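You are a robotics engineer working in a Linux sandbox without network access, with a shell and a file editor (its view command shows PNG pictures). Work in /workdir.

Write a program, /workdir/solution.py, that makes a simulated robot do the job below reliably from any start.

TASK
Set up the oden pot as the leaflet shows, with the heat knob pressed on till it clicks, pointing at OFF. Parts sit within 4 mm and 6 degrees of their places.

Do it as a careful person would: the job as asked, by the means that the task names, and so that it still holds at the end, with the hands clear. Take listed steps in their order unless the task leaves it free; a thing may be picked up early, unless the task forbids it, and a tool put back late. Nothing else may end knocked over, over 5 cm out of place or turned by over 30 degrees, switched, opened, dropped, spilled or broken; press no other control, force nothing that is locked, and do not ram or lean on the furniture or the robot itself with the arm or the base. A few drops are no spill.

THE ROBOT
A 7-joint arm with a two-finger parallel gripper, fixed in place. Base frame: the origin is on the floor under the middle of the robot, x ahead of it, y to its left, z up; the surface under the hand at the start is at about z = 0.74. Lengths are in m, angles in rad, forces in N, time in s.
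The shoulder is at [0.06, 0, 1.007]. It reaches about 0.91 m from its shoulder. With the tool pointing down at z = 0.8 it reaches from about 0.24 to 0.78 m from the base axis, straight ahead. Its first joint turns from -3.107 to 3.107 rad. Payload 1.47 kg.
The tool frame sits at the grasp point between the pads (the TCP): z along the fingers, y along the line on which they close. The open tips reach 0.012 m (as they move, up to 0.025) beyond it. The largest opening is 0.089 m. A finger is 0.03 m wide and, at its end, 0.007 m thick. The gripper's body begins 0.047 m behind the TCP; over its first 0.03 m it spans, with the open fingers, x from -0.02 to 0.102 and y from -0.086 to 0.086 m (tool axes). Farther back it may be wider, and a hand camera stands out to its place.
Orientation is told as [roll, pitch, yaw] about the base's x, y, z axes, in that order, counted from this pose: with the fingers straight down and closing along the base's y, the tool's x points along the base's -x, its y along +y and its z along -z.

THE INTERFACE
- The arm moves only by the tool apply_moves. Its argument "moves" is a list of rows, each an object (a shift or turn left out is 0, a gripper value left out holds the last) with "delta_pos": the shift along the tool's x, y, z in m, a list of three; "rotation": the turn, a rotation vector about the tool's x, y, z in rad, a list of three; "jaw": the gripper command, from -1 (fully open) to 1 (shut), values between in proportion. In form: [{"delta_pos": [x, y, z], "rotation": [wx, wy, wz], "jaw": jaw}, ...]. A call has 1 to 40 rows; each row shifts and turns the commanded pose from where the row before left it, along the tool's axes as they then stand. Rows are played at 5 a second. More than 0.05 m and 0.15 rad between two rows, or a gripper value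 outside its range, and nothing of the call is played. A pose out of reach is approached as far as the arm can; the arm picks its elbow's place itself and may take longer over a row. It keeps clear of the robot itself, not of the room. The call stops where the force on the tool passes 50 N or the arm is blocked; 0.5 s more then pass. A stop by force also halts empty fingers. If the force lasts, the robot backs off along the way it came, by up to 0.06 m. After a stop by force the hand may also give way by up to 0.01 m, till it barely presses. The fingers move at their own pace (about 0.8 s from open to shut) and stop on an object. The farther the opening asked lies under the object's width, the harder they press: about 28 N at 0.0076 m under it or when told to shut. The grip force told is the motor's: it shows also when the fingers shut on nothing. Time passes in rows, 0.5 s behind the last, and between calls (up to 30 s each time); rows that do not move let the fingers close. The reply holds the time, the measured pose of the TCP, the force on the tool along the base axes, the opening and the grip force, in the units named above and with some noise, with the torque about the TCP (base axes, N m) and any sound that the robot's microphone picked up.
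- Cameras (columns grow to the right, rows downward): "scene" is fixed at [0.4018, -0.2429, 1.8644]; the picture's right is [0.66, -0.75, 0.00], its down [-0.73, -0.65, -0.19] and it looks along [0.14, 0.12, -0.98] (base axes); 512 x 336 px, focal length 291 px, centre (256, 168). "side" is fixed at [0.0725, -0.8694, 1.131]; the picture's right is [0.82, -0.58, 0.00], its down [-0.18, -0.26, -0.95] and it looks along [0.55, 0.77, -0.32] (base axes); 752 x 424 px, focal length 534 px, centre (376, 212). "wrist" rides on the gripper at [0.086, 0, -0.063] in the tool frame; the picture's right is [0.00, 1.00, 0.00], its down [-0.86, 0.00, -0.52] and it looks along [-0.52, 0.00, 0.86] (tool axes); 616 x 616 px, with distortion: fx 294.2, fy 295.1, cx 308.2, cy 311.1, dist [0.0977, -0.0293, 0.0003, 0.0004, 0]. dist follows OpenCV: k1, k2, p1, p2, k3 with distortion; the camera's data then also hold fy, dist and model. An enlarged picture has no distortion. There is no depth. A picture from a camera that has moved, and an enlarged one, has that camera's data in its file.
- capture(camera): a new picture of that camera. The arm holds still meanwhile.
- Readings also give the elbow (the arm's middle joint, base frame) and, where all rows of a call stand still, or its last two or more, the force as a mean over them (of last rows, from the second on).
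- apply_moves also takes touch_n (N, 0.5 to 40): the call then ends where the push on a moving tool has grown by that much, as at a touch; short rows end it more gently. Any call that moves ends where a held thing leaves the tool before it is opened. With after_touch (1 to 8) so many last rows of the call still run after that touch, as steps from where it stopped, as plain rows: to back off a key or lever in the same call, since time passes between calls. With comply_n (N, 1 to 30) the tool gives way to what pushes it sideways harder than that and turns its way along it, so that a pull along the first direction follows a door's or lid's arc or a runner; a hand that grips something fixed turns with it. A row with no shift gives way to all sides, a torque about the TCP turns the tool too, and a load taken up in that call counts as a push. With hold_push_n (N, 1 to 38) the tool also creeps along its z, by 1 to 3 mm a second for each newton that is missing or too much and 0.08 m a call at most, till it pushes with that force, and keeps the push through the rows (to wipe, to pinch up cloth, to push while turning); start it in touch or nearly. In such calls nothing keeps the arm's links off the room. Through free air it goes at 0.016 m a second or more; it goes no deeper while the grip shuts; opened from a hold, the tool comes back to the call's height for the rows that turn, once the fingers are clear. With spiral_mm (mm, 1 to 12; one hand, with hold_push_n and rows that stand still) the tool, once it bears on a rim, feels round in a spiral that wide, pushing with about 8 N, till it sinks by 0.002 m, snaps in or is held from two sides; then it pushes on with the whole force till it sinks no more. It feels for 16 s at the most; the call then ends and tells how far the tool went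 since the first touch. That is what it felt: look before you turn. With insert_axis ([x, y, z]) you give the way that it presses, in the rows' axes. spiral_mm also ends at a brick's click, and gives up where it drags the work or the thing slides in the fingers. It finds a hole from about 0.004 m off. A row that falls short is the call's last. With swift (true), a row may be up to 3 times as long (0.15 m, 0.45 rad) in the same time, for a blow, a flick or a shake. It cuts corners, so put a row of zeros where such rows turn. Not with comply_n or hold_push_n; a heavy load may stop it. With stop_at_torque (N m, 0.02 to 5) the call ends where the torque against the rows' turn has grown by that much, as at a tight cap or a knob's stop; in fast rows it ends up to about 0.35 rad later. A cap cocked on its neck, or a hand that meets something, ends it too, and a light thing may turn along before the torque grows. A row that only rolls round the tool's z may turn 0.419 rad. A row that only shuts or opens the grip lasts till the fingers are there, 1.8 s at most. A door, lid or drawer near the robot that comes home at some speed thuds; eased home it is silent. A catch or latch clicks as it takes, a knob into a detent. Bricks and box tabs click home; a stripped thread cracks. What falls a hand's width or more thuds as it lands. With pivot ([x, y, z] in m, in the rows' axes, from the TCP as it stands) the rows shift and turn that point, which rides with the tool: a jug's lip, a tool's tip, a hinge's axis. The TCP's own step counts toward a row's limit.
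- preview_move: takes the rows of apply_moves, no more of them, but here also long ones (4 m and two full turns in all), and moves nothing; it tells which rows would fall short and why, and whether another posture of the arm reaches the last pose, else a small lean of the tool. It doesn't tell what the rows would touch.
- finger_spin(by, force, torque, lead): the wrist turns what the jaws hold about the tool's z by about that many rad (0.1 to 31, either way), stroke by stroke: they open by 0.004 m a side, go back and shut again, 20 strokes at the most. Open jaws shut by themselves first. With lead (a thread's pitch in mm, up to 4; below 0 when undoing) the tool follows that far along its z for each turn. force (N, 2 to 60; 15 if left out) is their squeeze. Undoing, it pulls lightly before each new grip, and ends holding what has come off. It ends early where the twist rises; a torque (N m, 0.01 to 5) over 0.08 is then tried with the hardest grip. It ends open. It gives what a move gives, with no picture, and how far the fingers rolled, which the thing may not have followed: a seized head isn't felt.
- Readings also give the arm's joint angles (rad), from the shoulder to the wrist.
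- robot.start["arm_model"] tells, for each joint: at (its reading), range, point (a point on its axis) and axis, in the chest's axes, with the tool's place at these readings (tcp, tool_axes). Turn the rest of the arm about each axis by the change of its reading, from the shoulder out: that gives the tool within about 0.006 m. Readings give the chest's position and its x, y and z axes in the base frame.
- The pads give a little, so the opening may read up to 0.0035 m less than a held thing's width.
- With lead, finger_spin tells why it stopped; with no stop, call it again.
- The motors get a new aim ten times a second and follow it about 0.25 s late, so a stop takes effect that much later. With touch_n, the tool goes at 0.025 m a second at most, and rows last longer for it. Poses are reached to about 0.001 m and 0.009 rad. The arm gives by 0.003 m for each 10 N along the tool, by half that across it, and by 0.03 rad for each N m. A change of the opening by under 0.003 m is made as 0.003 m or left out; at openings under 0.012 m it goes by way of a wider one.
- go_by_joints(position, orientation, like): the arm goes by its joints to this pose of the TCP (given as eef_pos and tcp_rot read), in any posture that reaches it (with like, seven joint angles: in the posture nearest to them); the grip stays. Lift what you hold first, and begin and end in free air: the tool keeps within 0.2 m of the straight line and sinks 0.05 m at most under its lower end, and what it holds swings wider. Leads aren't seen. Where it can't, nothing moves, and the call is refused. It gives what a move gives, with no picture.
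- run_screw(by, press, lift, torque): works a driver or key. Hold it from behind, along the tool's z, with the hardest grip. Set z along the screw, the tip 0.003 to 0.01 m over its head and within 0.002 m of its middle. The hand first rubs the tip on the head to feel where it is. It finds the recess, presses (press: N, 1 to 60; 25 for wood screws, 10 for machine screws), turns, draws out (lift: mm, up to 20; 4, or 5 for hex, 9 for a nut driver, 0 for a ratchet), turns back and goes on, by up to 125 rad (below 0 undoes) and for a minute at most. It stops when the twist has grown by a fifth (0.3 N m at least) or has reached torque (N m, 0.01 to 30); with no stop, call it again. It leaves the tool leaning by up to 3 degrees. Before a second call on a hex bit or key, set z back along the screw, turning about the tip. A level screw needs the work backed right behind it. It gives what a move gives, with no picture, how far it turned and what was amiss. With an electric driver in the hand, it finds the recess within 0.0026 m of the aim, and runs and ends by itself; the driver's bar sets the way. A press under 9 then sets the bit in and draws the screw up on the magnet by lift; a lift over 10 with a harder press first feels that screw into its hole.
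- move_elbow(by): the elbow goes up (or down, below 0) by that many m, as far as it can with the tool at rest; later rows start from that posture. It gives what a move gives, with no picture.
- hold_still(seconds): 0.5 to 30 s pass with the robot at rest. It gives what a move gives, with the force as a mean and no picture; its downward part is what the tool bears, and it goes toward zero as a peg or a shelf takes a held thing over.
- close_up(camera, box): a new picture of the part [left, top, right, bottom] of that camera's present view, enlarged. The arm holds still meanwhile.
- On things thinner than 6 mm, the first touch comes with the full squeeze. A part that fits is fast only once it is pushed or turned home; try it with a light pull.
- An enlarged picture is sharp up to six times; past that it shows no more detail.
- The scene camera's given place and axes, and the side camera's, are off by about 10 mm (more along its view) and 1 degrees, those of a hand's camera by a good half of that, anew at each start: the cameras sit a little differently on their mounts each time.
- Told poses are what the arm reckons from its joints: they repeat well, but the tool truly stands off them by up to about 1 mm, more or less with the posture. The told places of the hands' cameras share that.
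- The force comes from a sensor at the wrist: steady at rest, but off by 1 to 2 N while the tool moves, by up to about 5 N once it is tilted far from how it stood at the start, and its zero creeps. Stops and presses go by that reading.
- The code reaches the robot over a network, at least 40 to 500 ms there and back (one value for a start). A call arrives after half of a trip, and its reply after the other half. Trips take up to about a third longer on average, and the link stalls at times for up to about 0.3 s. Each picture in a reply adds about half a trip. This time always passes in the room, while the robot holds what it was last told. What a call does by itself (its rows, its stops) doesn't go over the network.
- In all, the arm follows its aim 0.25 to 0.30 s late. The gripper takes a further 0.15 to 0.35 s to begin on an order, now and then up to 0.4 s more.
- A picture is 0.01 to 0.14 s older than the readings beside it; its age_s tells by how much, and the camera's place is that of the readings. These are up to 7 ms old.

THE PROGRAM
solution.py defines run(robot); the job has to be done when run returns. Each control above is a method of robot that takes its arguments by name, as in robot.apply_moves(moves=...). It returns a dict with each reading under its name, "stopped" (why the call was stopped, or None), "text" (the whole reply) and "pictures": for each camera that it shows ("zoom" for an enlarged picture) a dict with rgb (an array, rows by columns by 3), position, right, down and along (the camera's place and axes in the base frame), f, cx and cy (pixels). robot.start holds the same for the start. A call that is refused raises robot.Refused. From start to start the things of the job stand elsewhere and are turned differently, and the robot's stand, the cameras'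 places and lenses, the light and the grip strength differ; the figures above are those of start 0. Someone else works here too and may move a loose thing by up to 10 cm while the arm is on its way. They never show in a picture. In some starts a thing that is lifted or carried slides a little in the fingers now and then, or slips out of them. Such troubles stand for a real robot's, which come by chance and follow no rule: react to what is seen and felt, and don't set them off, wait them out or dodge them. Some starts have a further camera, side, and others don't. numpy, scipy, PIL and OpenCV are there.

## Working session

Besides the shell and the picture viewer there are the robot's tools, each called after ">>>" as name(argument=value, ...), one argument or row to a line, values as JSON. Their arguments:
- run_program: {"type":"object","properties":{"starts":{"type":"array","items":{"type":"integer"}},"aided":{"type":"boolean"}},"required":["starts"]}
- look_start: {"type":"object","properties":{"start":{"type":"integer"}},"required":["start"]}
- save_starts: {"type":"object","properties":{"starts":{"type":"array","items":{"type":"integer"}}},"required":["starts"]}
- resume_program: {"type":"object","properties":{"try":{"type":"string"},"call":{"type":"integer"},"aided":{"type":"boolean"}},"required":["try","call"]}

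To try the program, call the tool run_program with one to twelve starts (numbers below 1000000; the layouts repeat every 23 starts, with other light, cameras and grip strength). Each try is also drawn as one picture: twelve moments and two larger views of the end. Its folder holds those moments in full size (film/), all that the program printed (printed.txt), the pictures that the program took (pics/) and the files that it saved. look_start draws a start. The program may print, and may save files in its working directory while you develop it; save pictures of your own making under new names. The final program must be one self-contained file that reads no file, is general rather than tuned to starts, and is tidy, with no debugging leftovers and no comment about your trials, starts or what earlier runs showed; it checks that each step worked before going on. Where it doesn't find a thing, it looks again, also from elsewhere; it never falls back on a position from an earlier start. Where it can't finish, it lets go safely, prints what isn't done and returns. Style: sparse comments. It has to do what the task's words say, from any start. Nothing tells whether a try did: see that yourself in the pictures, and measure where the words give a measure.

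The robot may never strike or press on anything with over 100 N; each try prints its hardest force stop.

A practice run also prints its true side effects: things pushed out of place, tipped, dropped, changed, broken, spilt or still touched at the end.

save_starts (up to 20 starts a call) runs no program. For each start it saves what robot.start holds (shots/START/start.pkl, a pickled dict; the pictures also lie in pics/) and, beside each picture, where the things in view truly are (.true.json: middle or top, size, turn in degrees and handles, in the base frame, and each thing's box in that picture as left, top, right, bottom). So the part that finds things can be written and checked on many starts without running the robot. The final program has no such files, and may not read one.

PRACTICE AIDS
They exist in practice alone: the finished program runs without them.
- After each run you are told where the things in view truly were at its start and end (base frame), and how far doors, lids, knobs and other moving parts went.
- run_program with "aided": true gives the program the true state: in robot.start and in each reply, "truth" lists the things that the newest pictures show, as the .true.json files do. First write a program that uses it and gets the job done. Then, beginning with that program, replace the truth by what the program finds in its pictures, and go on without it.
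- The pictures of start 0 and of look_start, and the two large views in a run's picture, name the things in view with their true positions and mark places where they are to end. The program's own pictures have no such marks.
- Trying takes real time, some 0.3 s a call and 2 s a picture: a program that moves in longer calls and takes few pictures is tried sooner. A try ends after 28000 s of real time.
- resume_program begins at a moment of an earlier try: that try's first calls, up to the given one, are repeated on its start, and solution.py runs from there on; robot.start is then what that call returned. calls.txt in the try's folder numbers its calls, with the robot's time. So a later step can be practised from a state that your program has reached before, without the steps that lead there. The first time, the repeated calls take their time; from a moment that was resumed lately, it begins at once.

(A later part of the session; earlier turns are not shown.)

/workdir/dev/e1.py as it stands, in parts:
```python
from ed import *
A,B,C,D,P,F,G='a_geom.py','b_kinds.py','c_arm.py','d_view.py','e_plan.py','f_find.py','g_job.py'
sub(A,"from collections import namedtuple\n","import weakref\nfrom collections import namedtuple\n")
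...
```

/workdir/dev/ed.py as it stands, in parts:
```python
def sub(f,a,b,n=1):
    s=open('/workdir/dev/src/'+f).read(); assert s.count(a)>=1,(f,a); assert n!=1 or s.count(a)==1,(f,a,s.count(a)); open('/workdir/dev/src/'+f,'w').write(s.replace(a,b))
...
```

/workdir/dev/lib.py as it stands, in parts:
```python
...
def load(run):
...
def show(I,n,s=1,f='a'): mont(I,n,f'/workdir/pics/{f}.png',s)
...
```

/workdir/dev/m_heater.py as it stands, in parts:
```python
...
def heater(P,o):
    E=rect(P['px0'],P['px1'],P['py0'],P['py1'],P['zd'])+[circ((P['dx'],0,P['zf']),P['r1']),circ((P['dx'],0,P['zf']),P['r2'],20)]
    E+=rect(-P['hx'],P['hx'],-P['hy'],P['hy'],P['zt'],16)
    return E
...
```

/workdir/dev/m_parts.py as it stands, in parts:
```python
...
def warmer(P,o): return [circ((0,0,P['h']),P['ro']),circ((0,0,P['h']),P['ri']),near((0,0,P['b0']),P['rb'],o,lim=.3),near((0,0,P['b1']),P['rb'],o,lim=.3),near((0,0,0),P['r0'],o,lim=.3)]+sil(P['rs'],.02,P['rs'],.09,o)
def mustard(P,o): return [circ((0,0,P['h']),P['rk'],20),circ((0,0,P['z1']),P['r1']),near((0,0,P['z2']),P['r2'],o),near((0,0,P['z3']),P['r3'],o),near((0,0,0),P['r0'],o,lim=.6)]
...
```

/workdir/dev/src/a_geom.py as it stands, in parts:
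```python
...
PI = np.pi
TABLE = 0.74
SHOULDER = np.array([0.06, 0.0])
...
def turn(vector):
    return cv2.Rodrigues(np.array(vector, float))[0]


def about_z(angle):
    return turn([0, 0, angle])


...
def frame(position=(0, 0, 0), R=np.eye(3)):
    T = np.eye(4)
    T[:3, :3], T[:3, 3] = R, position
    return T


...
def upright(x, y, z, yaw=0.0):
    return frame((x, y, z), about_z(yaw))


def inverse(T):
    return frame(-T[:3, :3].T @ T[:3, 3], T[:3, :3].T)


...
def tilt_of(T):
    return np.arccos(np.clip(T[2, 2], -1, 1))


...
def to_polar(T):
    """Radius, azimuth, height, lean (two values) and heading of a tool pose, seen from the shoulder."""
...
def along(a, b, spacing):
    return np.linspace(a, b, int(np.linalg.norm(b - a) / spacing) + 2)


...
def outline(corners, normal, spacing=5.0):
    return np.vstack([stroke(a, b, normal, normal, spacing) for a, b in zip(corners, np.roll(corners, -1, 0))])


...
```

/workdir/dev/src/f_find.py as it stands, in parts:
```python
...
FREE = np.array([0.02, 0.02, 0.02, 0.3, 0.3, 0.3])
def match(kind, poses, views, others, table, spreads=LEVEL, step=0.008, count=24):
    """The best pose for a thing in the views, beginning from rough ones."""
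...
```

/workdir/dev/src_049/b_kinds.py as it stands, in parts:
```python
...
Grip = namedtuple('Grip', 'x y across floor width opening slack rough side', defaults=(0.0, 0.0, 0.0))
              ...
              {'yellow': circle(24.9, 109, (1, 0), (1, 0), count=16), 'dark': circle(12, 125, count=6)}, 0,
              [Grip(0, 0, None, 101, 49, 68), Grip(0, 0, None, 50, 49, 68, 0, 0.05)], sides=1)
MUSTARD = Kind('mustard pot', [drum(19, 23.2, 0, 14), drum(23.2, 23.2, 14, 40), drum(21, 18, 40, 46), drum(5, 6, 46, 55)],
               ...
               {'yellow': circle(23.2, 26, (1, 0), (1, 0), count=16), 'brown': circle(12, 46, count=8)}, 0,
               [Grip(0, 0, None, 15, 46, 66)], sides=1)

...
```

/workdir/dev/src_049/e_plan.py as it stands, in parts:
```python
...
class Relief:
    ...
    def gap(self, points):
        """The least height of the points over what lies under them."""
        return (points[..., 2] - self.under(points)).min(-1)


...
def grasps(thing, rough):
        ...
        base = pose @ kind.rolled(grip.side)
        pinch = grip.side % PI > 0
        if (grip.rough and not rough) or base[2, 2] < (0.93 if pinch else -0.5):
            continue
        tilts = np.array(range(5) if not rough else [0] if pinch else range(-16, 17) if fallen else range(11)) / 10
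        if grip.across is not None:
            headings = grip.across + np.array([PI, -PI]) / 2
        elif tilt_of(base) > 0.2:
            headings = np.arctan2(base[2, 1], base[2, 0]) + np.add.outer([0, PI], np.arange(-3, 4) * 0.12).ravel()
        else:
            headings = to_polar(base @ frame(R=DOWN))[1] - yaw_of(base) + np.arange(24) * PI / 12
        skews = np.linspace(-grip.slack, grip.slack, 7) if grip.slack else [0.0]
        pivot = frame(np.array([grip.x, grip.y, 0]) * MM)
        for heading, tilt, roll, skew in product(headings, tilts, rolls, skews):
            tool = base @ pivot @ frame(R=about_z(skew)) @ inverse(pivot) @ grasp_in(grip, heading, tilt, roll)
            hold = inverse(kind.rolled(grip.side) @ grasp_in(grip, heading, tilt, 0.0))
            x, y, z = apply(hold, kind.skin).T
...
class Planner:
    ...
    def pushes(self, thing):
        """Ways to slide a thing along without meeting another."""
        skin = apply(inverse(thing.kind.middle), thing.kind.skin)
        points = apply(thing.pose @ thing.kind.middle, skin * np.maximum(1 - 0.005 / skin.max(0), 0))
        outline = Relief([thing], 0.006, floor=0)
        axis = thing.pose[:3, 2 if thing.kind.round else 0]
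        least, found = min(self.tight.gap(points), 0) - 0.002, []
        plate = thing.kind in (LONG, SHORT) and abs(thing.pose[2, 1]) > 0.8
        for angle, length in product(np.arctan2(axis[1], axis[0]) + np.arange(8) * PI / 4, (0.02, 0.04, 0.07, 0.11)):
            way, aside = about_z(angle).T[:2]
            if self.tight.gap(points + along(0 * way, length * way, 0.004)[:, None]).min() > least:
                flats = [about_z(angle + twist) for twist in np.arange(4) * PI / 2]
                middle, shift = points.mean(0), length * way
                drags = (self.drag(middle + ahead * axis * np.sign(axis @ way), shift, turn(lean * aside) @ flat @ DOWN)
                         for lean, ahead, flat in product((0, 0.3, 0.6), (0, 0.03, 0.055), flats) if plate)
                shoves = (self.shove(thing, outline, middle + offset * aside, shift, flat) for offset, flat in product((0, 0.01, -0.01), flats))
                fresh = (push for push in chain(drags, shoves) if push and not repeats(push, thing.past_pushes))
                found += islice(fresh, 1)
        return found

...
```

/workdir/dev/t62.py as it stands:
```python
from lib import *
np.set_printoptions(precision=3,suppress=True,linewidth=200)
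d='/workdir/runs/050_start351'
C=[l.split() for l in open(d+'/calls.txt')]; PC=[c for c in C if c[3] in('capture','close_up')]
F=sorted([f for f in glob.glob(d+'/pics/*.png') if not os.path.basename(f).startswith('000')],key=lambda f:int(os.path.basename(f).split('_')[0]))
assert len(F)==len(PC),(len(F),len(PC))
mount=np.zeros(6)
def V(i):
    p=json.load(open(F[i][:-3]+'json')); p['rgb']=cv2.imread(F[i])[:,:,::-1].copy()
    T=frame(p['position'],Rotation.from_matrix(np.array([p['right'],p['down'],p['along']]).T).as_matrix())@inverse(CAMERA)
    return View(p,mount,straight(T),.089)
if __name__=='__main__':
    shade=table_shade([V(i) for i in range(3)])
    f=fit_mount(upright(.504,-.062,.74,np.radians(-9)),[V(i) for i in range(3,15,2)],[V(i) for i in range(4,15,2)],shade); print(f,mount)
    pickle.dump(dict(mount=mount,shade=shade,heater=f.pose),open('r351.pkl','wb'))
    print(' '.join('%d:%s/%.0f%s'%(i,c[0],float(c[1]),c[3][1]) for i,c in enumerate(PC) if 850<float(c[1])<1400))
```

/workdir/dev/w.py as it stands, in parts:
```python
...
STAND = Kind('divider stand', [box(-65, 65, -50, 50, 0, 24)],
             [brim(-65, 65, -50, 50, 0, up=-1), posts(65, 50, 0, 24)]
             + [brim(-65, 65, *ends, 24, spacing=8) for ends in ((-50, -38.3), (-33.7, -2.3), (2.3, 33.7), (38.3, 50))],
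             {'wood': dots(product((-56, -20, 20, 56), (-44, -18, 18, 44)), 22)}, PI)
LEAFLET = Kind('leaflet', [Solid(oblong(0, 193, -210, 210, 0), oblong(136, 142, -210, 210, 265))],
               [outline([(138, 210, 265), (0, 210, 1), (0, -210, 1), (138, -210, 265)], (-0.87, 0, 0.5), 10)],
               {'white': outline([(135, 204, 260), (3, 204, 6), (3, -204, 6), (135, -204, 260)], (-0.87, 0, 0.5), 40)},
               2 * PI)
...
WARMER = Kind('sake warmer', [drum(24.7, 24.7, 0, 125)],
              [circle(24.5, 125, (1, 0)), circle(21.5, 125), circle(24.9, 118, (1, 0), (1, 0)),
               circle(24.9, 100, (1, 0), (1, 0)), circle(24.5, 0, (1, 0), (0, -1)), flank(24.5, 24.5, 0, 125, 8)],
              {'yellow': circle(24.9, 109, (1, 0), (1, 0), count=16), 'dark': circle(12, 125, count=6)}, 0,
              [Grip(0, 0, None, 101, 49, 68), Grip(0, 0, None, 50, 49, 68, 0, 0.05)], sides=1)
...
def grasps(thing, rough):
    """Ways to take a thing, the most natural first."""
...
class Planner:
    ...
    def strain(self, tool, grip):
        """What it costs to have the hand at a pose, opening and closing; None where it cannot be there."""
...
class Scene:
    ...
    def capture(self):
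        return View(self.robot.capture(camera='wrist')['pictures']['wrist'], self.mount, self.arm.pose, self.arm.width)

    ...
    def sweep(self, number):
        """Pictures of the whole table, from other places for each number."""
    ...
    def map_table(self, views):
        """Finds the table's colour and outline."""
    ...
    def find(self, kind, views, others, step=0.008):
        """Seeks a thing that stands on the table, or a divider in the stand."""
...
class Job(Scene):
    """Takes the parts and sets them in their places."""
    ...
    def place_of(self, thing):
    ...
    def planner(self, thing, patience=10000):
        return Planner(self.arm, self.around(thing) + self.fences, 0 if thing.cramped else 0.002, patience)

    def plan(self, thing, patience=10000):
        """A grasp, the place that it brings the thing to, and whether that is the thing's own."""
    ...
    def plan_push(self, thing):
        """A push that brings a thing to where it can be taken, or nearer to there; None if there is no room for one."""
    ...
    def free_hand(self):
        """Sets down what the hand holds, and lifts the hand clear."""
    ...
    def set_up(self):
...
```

```bash
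cd /workdir/dev; cat src/c_arm.py; awk '$2>740 && $2<1100' ../runs/050_start351/calls.txt | cut -c1-150 | head -20
```

```text
# ---------------------------------------------------------------- the arm

def tip_reach(width):
    """How far the fingertips stand beyond the TCP at an opening."""
    return np.interp(width / MM, [0, 12, 34, 50, 70, 89], [24.7, 25.3, 24.8, 23.1, 18.9, 12.5]) * MM


def finger_solids(width):
    """Each finger is a pad, a rib on its back and a knuckle."""
    half, tip = width / MM / 2, tip_reach(width) / MM
    parts = [box(-15, 15, half, half + 7.3, tip - 38, tip), box(-7, 7, half, half + 15, tip - 38, tip - 8),
             Solid(oblong(-15, 15, half, half + 15, tip - 38), oblong(-15, 15, half, half + 42, -47))]
    return parts + [Solid(part.first * [1, -1, 1], part.second * [1, -1, 1]) for part in parts]


PALM = np.vstack([solid.skin(0.015) for solid in (box(-25, 25, -86, 86, -85, -47), box(0, 104, -30, 30, -95, -45),
                                                  drum(48, 48, -270, -85))])
BALL = unit(np.array([p for p in product(np.linspace(-1, 1, 7), repeat=3) if max(map(abs, p)) == 1 and p[2] <= 0]))
FELL_SHORT = 'the arm fell short'


class Arm:
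    def __init__(self, robot):
        self.robot = robot
        start, model = robot.start, robot.start['arm_model']
        chest = frame(start['chest position'], np.array(start['chest axes']).T)
        self.zero, self.limits = np.array(model['at']), np.array(model['range'])
        self.pivots, self.axes = apply(chest, model['point']), unit(np.array(model['axis']) @ chest[:3, :3].T)
        self.tool = chest @ frame(model['tcp'], Rotation.from_matrix(np.array(model['tool_axes']).T).as_matrix())
        self.sounds = []
        self.read(start)
        self.aim = self.pose

    def forward(self, joints):
        R, shift, pivots, axes = np.eye(3), np.zeros(3), [], []
        for pivot, axis, angle in zip(self.pivots, self.axes, joints - self.zero):
            pivots.append(R @ pivot + shift)
            axes.append(R @ axis)
            R = R @ turn(axis * angle)
            shift = pivots[-1] - R @ pivot
        return frame(shift, R) @ self.tool, np.array(pivots), np.array(axes)

    def solve(self, T):
        """Joint angles for a pose with the elbow up, or None where it is too near the arm's limits."""
        _, azimuth, _, _, _, heading = to_polar(T)
        joints = np.array([azimuth, 0.3, 0, 1.4, 0, 1.3, -heading])
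        for _ in range(25):
            now, pivots, axes = self.forward(joints)
            error = np.r_[T[:3, 3] - now[:3, 3], cv2.Rodrigues(T[:3, :3] @ now[:3, :3].T)[0].ravel()]
            if np.abs(error).max() < 1e-4:
                inside = np.all(joints > self.limits[:, 0] + 0.1) and np.all(joints < self.limits[:, 1] - 0.1)
                return joints if inside and joints[3] > 0.66 and joints[5] > 0.12 and abs(joints[6]) < 2.7 else None
            jacobian = np.vstack([np.cross(axes, now[:3, 3] - pivots).T, axes.T])
            jacobian[:, 2] = 0
            step = jacobian.T @ np.linalg.solve(jacobian @ jacobian.T + 1e-5 * np.eye(6), error)
            joints += step * min(1, 0.4 / np.abs(step).max())
            joints[3] = max(joints[3], 0.5)
        return None

    def within_reach(self, T):
        """The pose, leaned outward or righted as far as it takes to reach it."""
        state = to_polar(T)
        for angle, way in product(np.arange(0, 1.2, 0.04), ([0, 1], unit(state[3:5]))):
            leaned = from_polar(state - angle * np.r_[0, 0, 0, way, 0])
            if self.solve(leaned) is not None:
                return leaned
        return T

    def link_points(self, joints):
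        pivots = self.forward(joints)[1]
        wrist, elbow = pivots[5], pivots[3]
        return np.vstack([wrist + 0.075 * BALL] + [wrist + s * (elbow - wrist) + 0.06 * BALL for s in (0.25, 0.5)])

    def hemmed_in(self, joints):
        """Whether the wrist would come too near the shoulder on its way up."""
        pivots = self.forward(joints)[1]
        offset = pivots[5] - pivots[1]
        return offset[2] < 0.03 and np.linalg.norm(offset[:2]) < 0.205

    def read(self, reply):
        R = Rotation.from_euler('xyz', reply['tcp_rot']).as_matrix() @ np.diag([-1.0, 1, -1])
        self.reply, self.pose, self.width = reply, frame(reply['eef_pos'], R), reply['width']
        self.joints = np.array(reply['joint angles'])
        self.sounds += [reply['heard']] if reply.get('heard') else []
        return reply

    def jump(self, T):
        """Goes to a pose by the joints, which also sets the posture right."""
        joints = self.solve(T)
        angles = Rotation.from_matrix(T[:3, :3] @ np.diag([-1.0, 1, -1])).as_euler('xyz')
        try:
            reply = self.robot.go_by_joints(position=T[:3, 3].tolist(), orientation=angles.tolist(),
                                            like=None if joints is None else joints.tolist())
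        except self.robot.Refused:
            return False
        self.read(reply)
        self.aim = self.pose if reply['stopped'] else T
        return not reply['stopped']

    def play(self, poses, **options):
        """Runs through the poses, a row each; tells why it was stopped, if it was."""
        for first in range(0, len(poses), 40):
            batch = [self.aim] + list(poses[first:first + 40])
            steps = [inverse(a) @ b for a, b in zip(batch, batch[1:])]
            rows = [{'delta_pos': step[:3, 3].tolist(), 'rotation': rotvec(step).tolist()} for step in steps]
            stopped = self.read(self.robot.apply_moves(moves=rows, **options))['stopped']
            self.aim = batch[-1]
            if 'out of reach' in self.reply['text'] or np.linalg.norm((self.aim - self.pose)[:3, 3]) > 0.03:
                stopped = stopped or FELL_SHORT
            if stopped:
                kept = np.linalg.norm(rotvec(inverse(self.aim) @ self.pose)) < 0.012
                self.aim = frame(self.pose[:3, 3], (self.aim if kept else self.pose)[:3, :3])
                return stopped
        return None

    def line(self, T, pace=0.02, **options):
        shift, twist = T[:3, 3] - self.aim[:3, 3], rotvec(inverse(self.aim) @ T)
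        count = int(max(np.linalg.norm(shift) / pace, np.linalg.norm(twist) / 0.07)) + 1
        shares = np.arange(1, count + 1) / count
        poses = [frame(self.aim[:3, 3] + s * shift, self.aim[:3, :3] @ turn(s * twist)) for s in shares]
        return self.play(poses, **options)

    def settle(self, T):
        """Goes to a nearby pose and takes out any drift between the aim and the measured pose."""
        for _ in range(3):
            stopped = self.line(T, touch_n=10)
            error = inverse(T) @ self.pose
            if stopped or (np.linalg.norm(error[:3, 3]) < 0.001 and np.linalg.norm(rotvec(error)) < 0.01):
                return stopped
            self.aim = self.pose
        return None

    def set_opening(self, width):
        self.read(self.robot.apply_moves(moves=[{'jaw': float(np.clip(1 - width / 0.0445, -1, 1))}, {}]))
        return self.width

    def feel(self):
        """The force and the torque on the resting tool."""
        reply = self.read(self.robot.hold_still(seconds=0.5))
        return np.array([reply['mean force'], reply['ft_torque']])


def spread(states, pace):
    """Rows through polar waypoints, easing off at each one."""
    poses = []
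    for a, b in zip(states, states[1:]):
        change = b - a
        length = max(np.linalg.norm(change[:3] * [1, max(a[0], b[0]), 1]) / pace,
                     (abs(change[1] + change[5]) + np.linalg.norm(change[3:5]) + 0.5 * abs(change[1])) / (2.8 * pace))
        if length > 0.01:
            weights = np.ones(int(length) + 2)
            weights[[0, -1]] = 0.5
            poses += [from_polar(a + share * change) for share in np.cumsum(weights) / weights.sum()]
    return poses


447 740.7 s apply_moves
448 740.9 s capture
449 742.4 s apply_moves
450 744.9 s apply_moves
451 745.8 s apply_moves
452 748.1 s apply_moves
453 749.4 s apply_moves
454 751.0 s apply_moves
455 752.0 s apply_moves
456 754.1 s apply_moves
457 759.5 s apply_moves
458 760.4 s apply_moves
459 760.6 s capture
460 765.5 s apply_moves
461 766.4 s apply_moves
462 766.6 s capture
463 771.5 s apply_moves
464 772.4 s apply_moves
465 772.6 s capture
466 788.9 s apply_moves
```

```bash
cd /workdir/dev; cat > t63.py <<'E'
from t62 import *
import t62
D=pickle.load(open('r351.pkl','rb')); t62.mount[:]=D['mount']; shade=D['shade']
print(' '.join('%d:%s/%.0f%s'%(i,c[0],float(c[1]),c[3][1]) for i,c in enumerate(PC) if 700<float(c[1])<1400))
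show([cv2.putText(cv2.imread(F[i]),str(i),(5,30),0,1,(0,255,255),2) for i in [122,123,124,125,126,127,128,129,130,131,133,135,137,143,149,155]],4,.5)
E
python t63.py
```

```text
113:429/712a 114:437/726a 115:438/726l 116:439/727l 117:442/734a 118:443/734l 119:448/741a 120:459/761a 121:462/767a 122:465/773a 123:468/790a 124:469/790l 125:472/797a 126:473/797l 127:476/804a 128:477/804l 129:480/811a 130:481/811l 131:495/869a 132:496/870l 133:499/876a 134:500/876l 135:504/884a 136:505/884l 137:520/940a 138:521/940l 139:525/948a 140:526/948l 141:529/954a 142:530/955l 143:543/1009a 144:544/1009l 145:548/1017a 146:549/1017l 147:552/1024a 148:553/1024l 149:558/1035a 150:562/1040a 151:565/1044a 152:571/1053a 153:574/1072a 154:575/1072l 155:578/1078a 156:579/1078l 157:582/1085a 158:583/1085l 159:587/1096a 160:590/1102a 161:594/1109a 162:597/1126a 163:598/1127l 164:601/1133a 165:602/1134l 166:605/1140a 167:606/1140l 168:612/1151a 169:616/1156a 170:620/1161a 171:624/1174a 172:625/1174l 173:628/1181a 174:629/1181l 175:632/1187a 176:633/1188l 177:648/1244a 178:649/1244l 179:652/1250a 180:653/1251l 181:656/1257a 182:657/1257l 183:670/1311a 184:671/1311l 185:674/1317a 186:675/1318l 187:678/1324a 188:679/1325l 189:691/1378a 190:692/1378l 191:696/1386a 192:697/1386l 193:701/1393a 194:702/1393l
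```

View /workdir/pics/a.png

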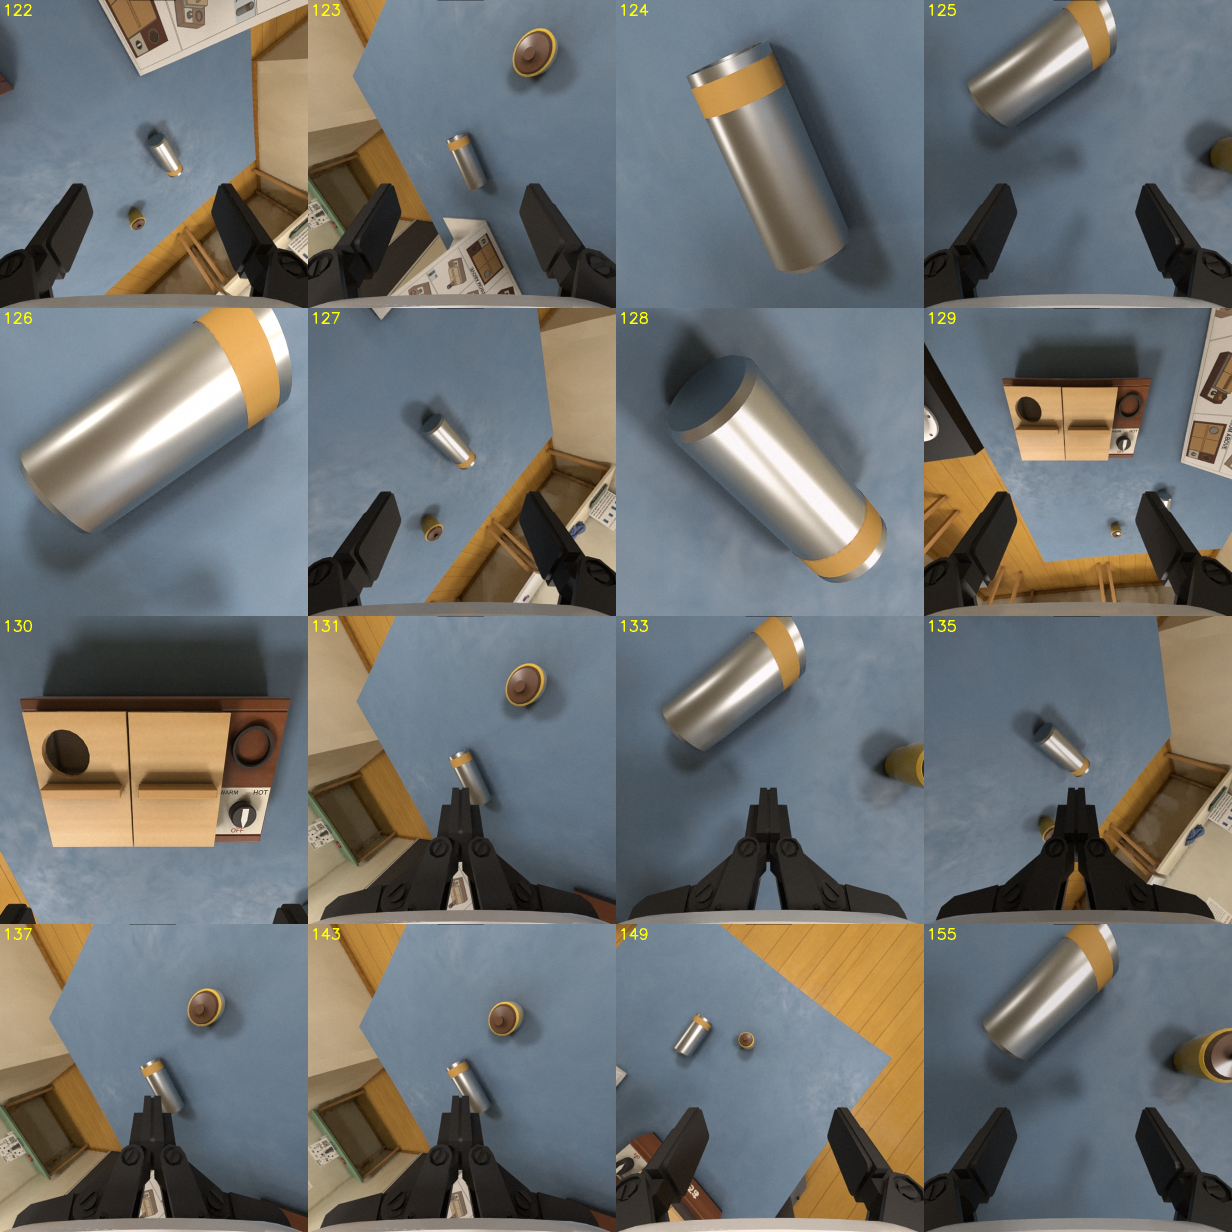

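```bash
cd /workdir/dev; cat > t64.py <<'E'
from t62 import *
import t62
D=pickle.load(open('r351.pkl','rb')); t62.mount[:]=D['mount']; shade=D['shade']
# triplets of (capture, zoom) x3
idx=[i for i in range(123,len(PC)-5) if [c[3] for c in PC[i:i+6]]==['capture','close_up']*3 and float(PC[i+4][1])-float(PC[i][1])<18]
print(idx)
out=[]; pose=None
for i in idx:
    vs=[V(j) for j in range(i,i+6)]
    c=np.array([.77,-.40]) if pose is None else (pose@WARMER.middle)[:2,3]
    poses=np.array([frame((c[0]+x,c[1]+y,TABLE+.0247),about_z(a)@turn([0,PI/2,0]))@inverse(WARMER.middle) for x in np.arange(-.07,.071,.007) for y in np.arange(-.07,.071,.007) for a in np.arange(0,2*PI,.1)])
    f=match(WARMER,poses,vs[::2],[],shade,FREE,.004,12)
    f=match(WARMER,f.pose[None],vs[1::2],[],shade,FREE,.004,12)
    if f.quality>.4: pose=f.pose
    m=(f.pose@WARMER.middle)[:3,3]
    print(i,PC[i][:2],'s%.2f q%.2f'%f[:2],m,'r %.3f az %.2f axis %.2f'%(np.hypot(*m[:2]),np.arctan2(m[1],m[0]),np.arctan2(f.pose[1,2],f.pose[0,2])),flush=True)
    out.append((i,f.pose))
D['warm']=out; pickle.dump(D,open('r351.pkl','wb'))
E
timeout 570 python t64.py
```

```text
[123, 125, 131, 137, 143, 153, 162, 171, 177, 183, 189, 195, 204, 210, 223, 229, 235, 245, 251, 260, 266, 272, 278, 290, 296]
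123 ['468', '790.0'] s1.29 q0.59 [ 0.77  -0.446  0.765] r 0.890 az -0.52 axis -1.57
125 ['472', '796.9'] s1.14 q0.65 [ 0.771 -0.447  0.762] r 0.891 az -0.53 axis -1.57
131 ['495', '869.4'] s1.28 q0.56 [ 0.753 -0.455  0.765] r 0.880 az -0.54 axis -1.54
137 ['520', '940.1'] s1.34 q0.57 [ 0.735 -0.465  0.765] r 0.870 az -0.56 axis -1.50
143 ['543', '1009.1'] s1.54 q0.59 [ 0.729 -0.474  0.763] r 0.870 az -0.58 axis -1.49
153 ['574', '1071.5'] s1.61 q0.62 [ 0.729 -0.475  0.762] r 0.870 az -0.58 axis -1.48
162 ['597', '1126.4'] s1.39 q0.68 [ 0.728 -0.474  0.764] r 0.869 az -0.58 axis -1.48
171 ['624', '1173.9'] s1.41 q0.56 [ 0.729 -0.474  0.763] r 0.870 az -0.58 axis -1.50
177 ['648', '1243.8'] s1.43 q0.61 [ 0.718 -0.485  0.764] r 0.867 az -0.59 axis -1.42
183 ['670', '1310.7'] s1.52 q0.66 [ 0.711 -0.498  0.764] r 0.868 az -0.61 axis -1.35
189 ['691', '1378.1'] s1.62 q0.75 [ 0.636 -0.541  0.764] r 0.835 az -0.71 axis -0.97
195 ['714', '1433.5'] s0.59 q0.52 [ 0.707 -0.477  0.765] r 0.852 az -0.59 axis -0.87
204 ['739', '1490.3'] s1.85 q0.76 [ 0.706 -0.476  0.765] r 0.852 az -0.59 axis -0.86
210 ['762', '1563.1'] s0.68 q0.56 [ 0.737 -0.452  0.765] r 0.865 az -0.55 axis -0.86
223 ['799', '1645.7'] s1.56 q0.71 [ 0.736 -0.45   0.764] r 0.863 az -0.55 axis -0.86
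229 ['822', '1714.7'] s1.67 q0.71 [ 0.754 -0.431  0.764] r 0.868 az -0.52 axis -0.85
235 ['844', '1783.5'] s0.73 q0.54 [ 0.804 -0.381  0.764] r 0.890 az -0.44 axis -0.83
245 ['871', '1836.8'] s1.80 q0.68 [ 0.804 -0.381  0.765] r 0.890 az -0.44 axis -0.83
251 ['896', '1908.1'] s1.43 q0.58 [ 0.834 -0.351  0.765] r 0.905 az -0.40 axis -0.82
260 ['918', '1964.4'] s1.83 q0.76 [ 0.834 -0.351  0.764] r 0.905 az -0.40 axis -0.82
266 ['942', '2028.9'] s1.66 q0.70 [ 0.87  -0.318  0.764] r 0.926 az -0.35 axis -0.82
272 ['966', '2084.2'] s1.61 q0.59 [ 0.883 -0.33   0.763] r 0.943 az -0.36 axis -0.82
278 ['989', '2140.9'] s1.48 q0.63 [ 0.894 -0.34   0.763] r 0.956 az -0.36 axis -0.80
290 ['1033', '2232.4'] s1.18 q0.58 [ 0.893 -0.34   0.765] r 0.955 az -0.36 axis -0.79
296 ['1058', '2290.2'] s1.74 q0.71 [ 0.908 -0.351  0.763] r 0.974 az -0.37 axis -0.75
```

```bash
cd /workdir/dev; cat > j351.py <<'E'
from t62 import *
import t62
D=pickle.load(open('r351.pkl','rb')); t62.mount[:]=D['mount']; shade=D['shade']
START=pickle.load(open('/workdir/shots/6/start.pkl','rb'))
def job351():
    j=Job(types.SimpleNamespace(start=START)); j.mount[:]=D['mount']; j.map_table([V(i) for i in range(3)])
    j.heater.pose=D['heater']
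    if 'leaflet' not in D:
        D['leaflet']=j.find(LEAFLET,[V(i) for i in range(3)],[],step=.015).pose
        D['stand']=j.find(STAND,[V(i) for i in range(3)],[j.heater]).pose
        pickle.dump(D,open('r351.pkl','wb'))
    j.leaflet.pose=D['leaflet']; j.stand.pose=D['stand']
    for t in j.parts[:8]: t.pose=j.place_of(t); t.placed=True
    j.mustard.pose=upright(.593,-.566,TABLE)
    for t in j.things: t.sure=True
    return j
E
cat > t65.py <<'E'
from j351 import *
j=job351(); print(j.leaflet.pose[:3,3],j.stand.pose[:3,3],j.outline.reshape(-1,2))
for i,p in D['warm'][::2]:
    j.warmer.pose=p; t=time.time(); g,pl,fin=j.plan(j.warmer); m=(p@WARMER.middle)[:3,3]
    P=j.planner(j.warmer); G=grasps(j.warmer,True); ok=[g_ for g_ in G if P.strain(g_.tool,g_.grip) is not None]
    print(i,m,'grasp',g is not None,'n',len(G),'ok',len(ok),'%.0fs'%(time.time()-t),flush=True)
    if g is None:
        t=time.time(); pu=j.plan_push(j.warmer); print('   push',pu and (pu.shift,to_polar(pu.first)),'%.0fs'%(time.time()-t),flush=True)
E
timeout 570 python t65.py; sed -n 1,90p src/a_geom.py
```

```text
[ 0.808 -0.051  0.74 ] [0.701 0.207 0.74 ] [[ 1.084  0.25 ]
 [ 1.072  0.382]
 [ 0.844  0.586]
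 [ 0.7    0.586]
 [ 0.208  0.574]
 [ 0.208 -0.794]
 [ 0.64  -0.794]
 [ 0.676 -0.77 ]
 [ 0.976 -0.566]
 [ 0.988 -0.554]
 [ 1.06  -0.398]
 [ 1.084  0.118]]
123 [ 0.77  -0.446  0.765] grasp False n 350 ok 0 4s
   push (array([-0.014, -0.014,  0.   ]), array([ 0.839, -0.457,  0.768, -0.061, -0.597, -1.903])) 38s
131 [ 0.753 -0.455  0.765] grasp False n 350 ok 0 3s
   push (array([-0.014, -0.015,  0.   ]), array([ 0.837, -0.472,  0.771, -0.066, -0.596, -0.287])) 35s
143 [ 0.729 -0.474  0.763] grasp False n 350 ok 0 3s
   push (array([-0.013, -0.015,  0.   ]), array([ 0.817, -0.514,  0.766, -0.061, -0.597, -1.757])) 32s
162 [ 0.728 -0.474  0.764] grasp False n 350 ok 0 3s
   push (array([-0.013, -0.015,  0.   ]), array([ 0.817, -0.51 ,  0.766, -0.064, -0.597, -1.753])) 31s
177 [ 0.718 -0.485  0.764] grasp False n 347 ok 0 3s
   push (array([-0.012, -0.016,  0.   ]), array([ 0.808, -0.531,  0.766, -0.062, -0.597, -1.675])) 33s
189 [ 0.636 -0.541  0.764] grasp False n 180 ok 0 2s
   push (array([0.02 , 0.108, 0.   ]), array([ 0.831, -0.83 ,  0.794,  0.05 , -0.598, -0.926])) 9s
204 [ 0.706 -0.476  0.765] grasp False n 181 ok 0 2s
   push (array([0.009, 0.11 , 0.   ]), array([ 0.839, -0.744,  0.771,  0.062, -0.597,  0.666])) 16s
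223 [ 0.736 -0.45   0.764] grasp False n 185 ok 0 2s
   push (array([0.003, 0.04 , 0.   ]), array([ 0.834, -0.66 ,  0.769,  0.043, -0.598, -0.989])) 29s
235 [ 0.804 -0.381  0.764] grasp False n 197 ok 0 2s
   push (array([0.002, 0.04 , 0.   ]), array([ 0.84 , -0.543,  0.769,  0.039, -0.599, -1.071])) 30s
251 [ 0.834 -0.351  0.765] grasp False n 209 ok 0 2s
   push (array([0.015, 0.014, 0.   ]), array([ 0.819, -0.48 ,  0.769,  0.033, -0.599, -1.906])) 22s
266 [ 0.87  -0.318  0.764] grasp False n 242 ok 0 2s
   push (array([ 0.014, -0.015,  0.   ]), array([ 0.781, -0.328,  0.796, -0.028, -0.599, -0.489])) 8s
278 [ 0.894 -0.34   0.763] grasp False n 218 ok 0 2s
   push (array([ 0.014, -0.014,  0.   ]), array([ 0.812, -0.347,  0.802, -0.024, -0.6  , -2.02 ])) 10s
296 [ 0.908 -0.351  0.763] grasp False n 200 ok 0 2s
   push None 9s
"""Sets up the oden pot in the leaflet's order, measuring everything with the hand camera."""
import weakref
from collections import namedtuple
from itertools import chain, islice, product

import cv2
import numpy as np
from scipy.spatial import ConvexHull
from scipy.spatial.transform import Rotation

MM = 1e-3
PI = np.pi
TABLE = 0.74
SHOULDER = np.array([0.06, 0.0])
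DOWN = np.diag([1.0, -1.0, -1.0])
RANDOM = np.random.default_rng(0)


class Trouble(Exception):
    """A step did not work out."""


class Stuck(Exception):
    """There is no way to go on."""


# ---------------------------------------------------------------- geometry

def turn(vector):
    return cv2.Rodrigues(np.array(vector, float))[0]


def about_z(angle):
    return turn([0, 0, angle])


def rotvec(R):
    return Rotation.from_matrix(R[:3, :3]).as_rotvec()


def frame(position=(0, 0, 0), R=np.eye(3)):
    T = np.eye(4)
    T[:3, :3], T[:3, 3] = R, position
    return T


def straight(T):
    """Takes the rounding errors out of a frame."""
    return frame(T[:3, 3], turn(rotvec(T)))


def upright(x, y, z, yaw=0.0):
    return frame((x, y, z), about_z(yaw))


def inverse(T):
    return frame(-T[:3, :3].T @ T[:3, 3], T[:3, :3].T)


def apply(T, points):
    return np.asarray(points) @ T[:3, :3].T + T[:3, 3]


def shifted(T, x=0.0, y=0.0, z=0.0):
    return frame((x, y, z)) @ T


def yaw_of(T):
    return np.arctan2(T[1, 0] - T[0, 1], T[0, 0] + T[1, 1])


def tilt_of(T):
    return np.arccos(np.clip(T[2, 2], -1, 1))


def wrap(angle, period=2 * PI):
    return (angle + period / 2) % period - period / 2


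def unit(vectors):
    return vectors / (np.linalg.norm(vectors, axis=-1, keepdims=True) + 1e-12)


def to_polar(T):
    """Radius, azimuth, height, lean (two values) and heading of a tool pose, seen from the shoulder."""
    x, y = T[:2, 3] - SHOULDER
    azimuth = np.arctan2(y, x)
    R = about_z(-azimuth) @ T[:3, :3]
    lean = unit(np.cross([0, 0, -1.0], R[:, 2])) * np.arccos(np.clip(-R[2, 2], -1, 1))
    flat = turn(-lean) @ R
```

```bash
cd /workdir/dev; cp -r src src_050; cat ed.py; cat > t66.py <<'E'
from j351 import *
j=job351(); j.mustard.pose=upright(.35,.4,TABLE)
name=sys.argv[1]; th=getattr(j,name); K=th.kind; rad=.0247 if name=='warmer' else .0232
if name=='mustard': j.warmer.pose=j.place_of(j.warmer); j.warmer.placed=True
az=-.62
for r in (.72,.76,.79,.81,.83,.85,.87,.89):
    row=''
    for a in np.arange(0,2*PI-.01,PI/12):
        th.pose=frame((.06+r*np.cos(az),r*np.sin(az),TABLE+rad),about_z(az+a)@turn([0,PI/2,0]))@inverse(K.middle)
        P=j.planner(th); G=grasps(th,True); row+='#' if any(P.strain(g.tool,g.grip) is not None for g in G) else '.'
    print(r,row,flush=True)
E
(python t66.py warmer > o0.txt &  python t66.py mustard > o1.txt; wait); cat o0.txt o1.txt; nproc
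```

```text
def sub(f,a,b,n=1):
    s=open('/workdir/dev/src/'+f).read(); assert s.count(a)>=1,(f,a); assert n!=1 or s.count(a)==1,(f,a,s.count(a)); open('/workdir/dev/src/'+f,'w').write(s.replace(a,b))
def between(f,a,b,new):
    s=open('/workdir/dev/src/'+f).read(); i=s.index(a); j=s.index(b,i) if b else len(s); open('/workdir/dev/src/'+f,'w').write(s[:i]+new+s[j:])
0.72 ########################
0.76 ..#####################.
0.79 ....#################...
0.81 .......###########......
0.83 ........#########.......
0.85 .........#######........
0.87 .........#######........
0.89 ..........#####.........
0.72 ########################
0.76 ..#####################.
0.79 ....#################...
0.81 .......###########......
0.83 .........#######........
0.85 ..........#####.........
0.87 ..........#####.........
0.89 ........................
2
```

```bash
cd /workdir/dev; python - <<'E'
from ed import *
sub('b_kinds.py',"[Grip(0, 0, None, 101, 49, 68), Grip(0, 0, None, 50, 49, 68, 0, 0.05)], sides=1)",
 "[Grip(0, 0, None, 101, 49, 68), Grip(0, 0, None, 50, 49, 68, 0, 0.05),\n               *[Grip(0, 0, None, floor, 49, 66, 0, 0.5, PI) for floor in (50, 90)]], sides=1)")
sub('b_kinds.py',"[Grip(0, 0, None, 15, 46, 66)], sides=1)","[Grip(0, 0, None, 15, 46, 66), Grip(0, 0, None, 18, 46, 63, 0, 0.5, PI)], sides=1)")
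sub('e_plan.py',"np.arange(-3, 4) * 0.12","np.arange(-4, 5) * 0.12")
E
(python t66.py warmer > o0.txt &  python t66.py mustard > o1.txt; wait); cat o0.txt o1.txt
```

```text
0.72 ########################
0.76 ########################
0.79 ########################
0.81 ########################
0.83 ########################
0.85 ####....#########....###
0.87 ####.....#######.....###
0.89 ###.......#####.......##
0.72 ########################
0.76 ########################
0.79 ########################
0.81 ########################
0.83 ####.###.#######.###.###
0.85 ###.......#####.......##
0.87 ###.......#####.......##
0.89 ........................
```

```bash
cd /workdir/dev; python - <<'E'
from ed import *
sub('e_plan.py','''        """Ways to slide a thing along without meeting another."""''','''        """Ways to slide a thing along without meeting another, or sending it toward the edge of reach."""''')
sub('e_plan.py','''            way, aside = about_z(angle).T[:2]
            if self.tight.gap(points + along(0 * way, length * way, 0.004)[:, None]).min() > least:
                flats = [about_z(angle + twist) for twist in np.arange(4) * PI / 2]
                middle, shift = points.mean(0), length * way
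''','''            way, aside = about_z(angle).T[:2]
            middle, shift = points.mean(0), length * way
            roll = shift - thing.kind.round * axis * (axis @ shift)
            now, slid, rolled = (np.linalg.norm((middle + step)[:2] - SHOULDER) for step in (0, shift, roll))
            if max(slid, rolled) > max(now + 0.001, 0.76):
                continue
            if self.tight.gap(points + along(0 * way, shift, 0.004)[:, None]).min() > least:
                flats = [about_z(angle + twist) for twist in np.arange(4) * PI / 2]
''')
E
cat > t65.py <<'E'
from j351 import *
j=job351()
for i,p in D['warm'][int(sys.argv[1])::4]:
    j.warmer.pose=p; t=time.time(); g,pl,fin=j.plan(j.warmer); m=(p@WARMER.middle)[:3,3]
    print(i,m,'grasp',g and (g.cost,g.grip.floor,g.grip.side,to_polar(g.tool),to_polar(pl@inverse(g.hold)),tilt_of(pl)),'%.0fs'%(time.time()-t),flush=True)
    if g is None:
        t=time.time(); pu=j.plan_push(j.warmer); print('   push',pu and (pu.shift,to_polar(pu.first)),'%.0fs'%(time.time()-t),flush=True)
E
(timeout 560 python t65.py 0 > o0.txt &  timeout 560 python t65.py 2 > o1.txt; wait); cat o0.txt o1.txt
```

```text
123 [ 0.77  -0.446  0.765] grasp (np.float64(2.5931261640036385), 90, 3.141592653589793, array([ 0.809, -0.507,  0.776, -0.401, -0.465,  2.004]), array([ 0.654, -0.46 ,  0.776, -0.569, -0.039,  1.638]), np.float64(1.5707963267948966)) 10s
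143 [ 0.729 -0.474  0.763] grasp (np.float64(2.103277852729438), 90, 3.141592653589793, array([ 0.787, -0.566,  0.774, -0.461, -0.351, -0.92 ]), array([ 0.648, -0.582,  0.776, -0.561, -0.107, -1.382]), np.float64(1.5707963267948966)) 9s
177 [ 0.718 -0.485  0.764] grasp (np.float64(2.080036519070396), 90, 3.141592653589793, array([ 0.782, -0.589,  0.777, -0.342, -0.312, -0.831]), array([ 0.648, -0.583,  0.777, -0.462, -0.089, -1.38 ]), np.float64(1.5707963267948966)) 9s
204 [ 0.706 -0.476  0.765] grasp (np.float64(2.071169605620699), 50, 3.141592653589793, array([ 0.793, -0.632,  0.778, -0.085, -0.361, -0.232]), array([ 0.65 , -0.658,  0.778, -0.047, -0.368, -0.127]), np.float64(1.5707963267948966)) 5s
235 [ 0.804 -0.381  0.764] grasp (np.float64(2.0724070042220113), 90, 3.141592653589793, array([ 0.789, -0.451,  0.778, -0.137, -0.345, -0.377]), array([ 0.623, -0.428,  0.778, -0.253, -0.271, -0.75 ]), np.float64(1.5707963267948966)) 9s
266 [ 0.87  -0.318  0.764] grasp None 2s
   push None 3s
296 [ 0.908 -0.351  0.763] grasp None 2s
   push None 5s
131 [ 0.753 -0.455  0.765] grasp (np.float64(2.2351229299821855), 90, 3.141592653589793, array([ 0.799, -0.527,  0.776, -0.518, -0.44 , -1.059]), array([ 0.651, -0.519,  0.776, -0.665, -0.085, -1.444]), np.float64(1.5707963267948966)) 15s
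162 [ 0.728 -0.474  0.764] grasp (np.float64(2.212567844431648), 90, 3.141592653589793, array([ 0.787, -0.57 ,  0.778, -0.206, -0.306, -0.932]), array([ 0.649, -0.586,  0.778, -0.364, -0.071, -1.378]), np.float64(1.5707963267948966)) 13s
189 [ 0.636 -0.541  0.764] grasp (np.float64(2.0613518511293947), 90, 3.141592653589793, array([ 0.745, -0.741,  0.779, -0.037, -0.157, -0.23 ]), array([ 0.618, -0.751,  0.78 , -0.071, -0.155, -0.427]), np.float64(1.5707963267948966)) 5s
223 [ 0.736 -0.45   0.764] grasp (np.float64(2.071455585203134), 50, 3.141592653589793, array([ 0.801, -0.584,  0.777, -0.13 , -0.452, -0.28 ]), array([ 0.649, -0.597,  0.777, -0.088, -0.462, -0.189]), np.float64(1.5707963267948966)) 9s
251 [ 0.834 -0.351  0.765] grasp (np.float64(2.2070188484424813), 90, 3.141592653589793, array([ 0.802, -0.404,  0.777, -0.087, -0.477, -0.441]), array([ 0.622, -0.427,  0.777, -0.321, -0.344, -0.751]), np.float64(1.5707963267948966)) 6s
278 [ 0.894 -0.34   0.763] grasp None 2s
   push None 4s
```

```bash
cd /workdir/dev; python - <<'E'
from ed import *
sub('b_kinds.py',"*[Grip(0, 0, None, floor, 49, 66, 0, 0.5, PI) for floor in (50, 90)]]","Grip(0, 0, None, 50, 49, 66, 0, 0.5, PI), Grip(0, 0, None, 90, 49, 66, 0, 0.7, PI)]")
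E
cat > src/x4.py <<'E'

def _run(robot):
    D = pickle.load(open('/workdir/dev/r351.pkl', 'rb')); s = robot.start
    if 'arm_model' not in s:
        robot.start = dict(s, arm_model=pickle.load(open('/workdir/shots/6/start.pkl', 'rb'))['arm_model']); print('model from shots')
    job = Job(robot); job.mount[:] = D['mount']; job.shade = D['shade']
    job.heater.pose, job.leaflet.pose, job.stand.pose = D['heater'], D['leaflet'], D['stand']
    for t in job.parts[:8]: t.pose = job.place_of(t); t.placed = True
    job.mustard.pose = upright(.593, -.566, TABLE); job.warmer.pose = D['warm'][0][1]
    for t in job.things: t.sure = True
    job.survey = lambda: job.map_table(job.sweep(0))
    try: job.set_up()
    except (Trouble, Stuck, robot.Refused) as reason:
        job.free_hand(); print(f'not done ({reason})')
    job.capture()
E
sh build.sh x4.py; sed -n 479,484p ../runs/050_start351/calls.txt
```

```text
479 810.5 s apply_moves
480 810.6 s capture
481 810.9 s close_up
482 843.4 s apply_moves
483 853.0 s apply_moves
484 854.9 s apply_moves
```

>>> resume_program(
  try="050_start351",
  call=479,
)

```text
start 351: the program ran to its end; ended at 1036 s after 134 calls; force stops 0; side effects: none; picture: runs/051_start351/film.png
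truly, at the start (base frame, m): oden heater middle [0.504, -0.062, 0.781], turned -9.0 degrees; inner pan middle [0.434, 0.267, 0.775], turned -22.0 degrees; long divider middle [0.739, 0.216, 0.778], turned -73.0 degrees; short divider middle [0.67, 0.195, 0.778], turned -73.0 degrees; short divider middle [0.705, 0.206, 0.778], turned -73.0 degrees; tofu basket middle [0.379, -0.504, 0.768], turned 105.0 degrees; pierced lid middle [0.345, -0.298, 0.758], turned 106.0 degrees; plain lid middle [0.605, -0.376, 0.758], turned -35.0 degrees; sake warmer middle [0.771, -0.353, 0.802], turned 97.0 degrees; mustard pot middle [0.593, -0.566, 0.767], turned -82.0 degrees; heat knob middle [0.474, -0.524, 0.75], turned 67.0 degrees
truly, at the end (base frame, m): oden heater middle [0.504, -0.062, 0.781], turned -9.0 degrees; inner pan middle [0.473, -0.056, 0.799], turned -9.0 degrees; long divider middle [0.473, -0.056, 0.796], turned 171.0 degrees; short divider middle [0.438, -0.05, 0.796], turned 81.0 degrees; short divider middle [0.508, -0.062, 0.796], turned -99.0 degrees; tofu basket middle [0.538, -0.107, 0.796], turned 171.0 degrees; pierced lid middle [0.418, -0.048, 0.847], turned -9.0 degrees; plain lid middle [0.528, -0.066, 0.847], turned -9.0 degrees; sake warmer middle [0.409, -0.007, 0.83], turned 75.0 degrees; mustard pot middle [0.629, -0.039, 0.837], turned -37.0 degrees; heat knob middle [0.614, -0.125, 0.821], turned -9.0 degrees
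real 175 cpu 22 calls 134 MB 184
```

```bash
cd /workdir; cat runs/051_start351/dev.txt | cut -c1-200 | head -70; diff -r dev/src dev/src_050
```

```text
25/8 sake warmer: measure free s1.66 q0.71 moved [ 0.7 -0.4 -0.6]
25/8 sake warmer: error [288.05 439.37  -3.37] 0.0
25/8 sake warmer: fetch [ 0.    0.     nan 90.   49.   66.    0.    0.7   3.14] [ 0.81 -0.51  0.78 -0.06 -0.44 -1.11] -> [ 0.65 -0.53  0.78 -0.27 -0.04 -1.44]
39/9 sake warmer: hold s0.00 q0.63 moved [-0.7 -1.4 -4.2]
42/9 sake warmer: lowered h -3.3 spot [0. 0. 0.]
56/15 sake warmer: measure free s1.66 q0.62 moved [-1.5  1.4  3.5]
56/15 sake warmer: error [ 21.34 378.98  -2.88] -0.0
56/15 sake warmer: fetch [  0.   0.  nan 101.  49.  68.   0.   0.   0.] [ 0.67 -0.68  0.78  0.07  0.02  1.87] -> [ 0.63 -0.69  0.86 -1.5  -0.04  1.6 ]
67/16 sake warmer: hold s0.00 q0.74 moved [ 0.4 -0.1  0.9]
71/16 sake warmer: lowered h -0.7 spot [0. 0. 0.]
77/18 sake warmer: measure s1.28 q0.86 moved [-0.5 -0.   0.7]
77/18 sake warmer: error [-147.1   403.12  -27.5 ] 0.0
77/18 sake warmer: final [  0.   0.  nan 101.  49.  68.   0.   0.   0.] [ 0.63 -0.72  0.86 -0.    0.   -0.  ] -> [ 0.35 -0.02  0.89  0.    0.   -0.13]
81/19 sake warmer: confirm s0.00 q0.79 moved [-0.3  0.2 -0.2]
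90/20 sake warmer: hold s0.00 q0.87 moved [-0.4  0.5 -1.1]
90/20 oden heater: pot s0.00 q0.71 moved [-0.2 -1.2 -0. ]
90/20 pierced lid: refit s0.00 q0.86 moved [ 0.1  1.3 -0. ]
94/20 sake warmer: lowered h -0.4 spot [0. 0. 0.]
101/22 oden heater: pot s0.00 q0.94 moved [0.1 1.3 0. ]
101/22 pierced lid: refit s0.00 q0.85 moved [ 0.4 -0.9 -0. ]
101/22 plain lid: refit s0.00 q0.81 moved [ 0.7 -0.4 -0. ]
101/22 plain lid: error [ 0.72 -0.32 -0.  ] -0.2
101/22 plain lid: 
102/23 sake warmer: check free 0.89 s0.00 q0.91 moved [-0.4  1.   0.4]
102/23 sake warmer: error [-0.64  1.07 -0.  ] 0.0
107/25 mustard pot: measure s1.82 q0.95 moved [-0.2  1.6  0. ]
107/25 mustard pot: error [ -88.41 -520.01  -70.  ] -0.0
107/25 mustard pot: final [ 0.  0. nan 15. 46. 66.  0.  0.  0.] [ 0.77 -0.81  0.78  0.   -0.3  -0.  ] -> [ 0.56 -0.07  0.85  0.01 -0.3   0.04]
111/26 mustard pot: confirm s0.00 q0.63 moved [-0.3 -0.1 -0.1]
111/26 mustard pot: rival s0.40 q0.73 moved [-0.2 -0.3 -0. ]
122/27 mustard pot: hold s0.00 q0.82 moved [ 0.2 -0.1 -1.7]
122/27 oden heater: pot s0.00 q0.74 moved [ 0.6 -0.6 -0. ]
122/27 pierced lid: refit s0.00 q0.16 moved [-0.1  0.   0. ]
125/27 mustard pot: lowered h -1.4 spot [0. 0. 0.]
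132/29 oden heater: pot s0.00 q0.94 moved [-0.5  0.7 -0. ]
132/29 pierced lid: refit s0.00 q0.84 moved [-0.   0.2 -0. ]
132/29 plain lid: refit s0.00 q0.84 moved [ 0.  0. -0.]
132/29 plain lid: error [ 0.73 -0.3  -0.  ] -0.2
132/29 plain lid: 
133/30 mustard pot: check free 0.86 s0.00 q0.86 moved [0.2 1.  1.3]
133/30 mustard pot: error [ 0.82 -1.09 -0.  ] -0.0
diff -r dev/src/b_kinds.py dev/src_050/b_kinds.py
117,118c117
<               [Grip(0, 0, None, 101, 49, 68), Grip(0, 0, None, 50, 49, 68, 0, 0.05),
<                Grip(0, 0, None, 50, 49, 66, 0, 0.5, PI), Grip(0, 0, None, 90, 49, 66, 0, 0.7, PI)], sides=1)
---
>               [Grip(0, 0, None, 101, 49, 68), Grip(0, 0, None, 50, 49, 68, 0, 0.05)], sides=1)
123c122
<                [Grip(0, 0, None, 15, 46, 66), Grip(0, 0, None, 18, 46, 63, 0, 0.5, PI)], sides=1)
---
>                [Grip(0, 0, None, 15, 46, 66)], sides=1)
diff -r dev/src/e_plan.py dev/src_050/e_plan.py
65c65
<             headings = np.arctan2(base[2, 1], base[2, 0]) + np.add.outer([0, PI], np.arange(-4, 5) * 0.12).ravel()
---
>             headings = np.arctan2(base[2, 1], base[2, 0]) + np.add.outer([0, PI], np.arange(-3, 4) * 0.12).ravel()
133c133
<         """Ways to slide a thing along without meeting another, or sending it toward the edge of reach."""
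---
>         """Ways to slide a thing along without meeting another."""
142,147c142
<             middle, shift = points.mean(0), length * way
<             roll = shift - thing.kind.round * axis * (axis @ shift)
<             now, slid, rolled = (np.linalg.norm((middle + step)[:2] - SHOULDER) for step in (0, shift, roll))
<             if max(slid, rolled) > max(now + 0.001, 0.76):
<                 continue
<             if self.tight.gap(points + along(0 * way, shift, 0.004)[:, None]).min() > least:
---
>             if self.tight.gap(points + along(0 * way, length * way, 0.004)[:, None]).min() > least:
148a144
>                 middle, shift = points.mean(0), length * way
Only in dev/src: x4.py
```

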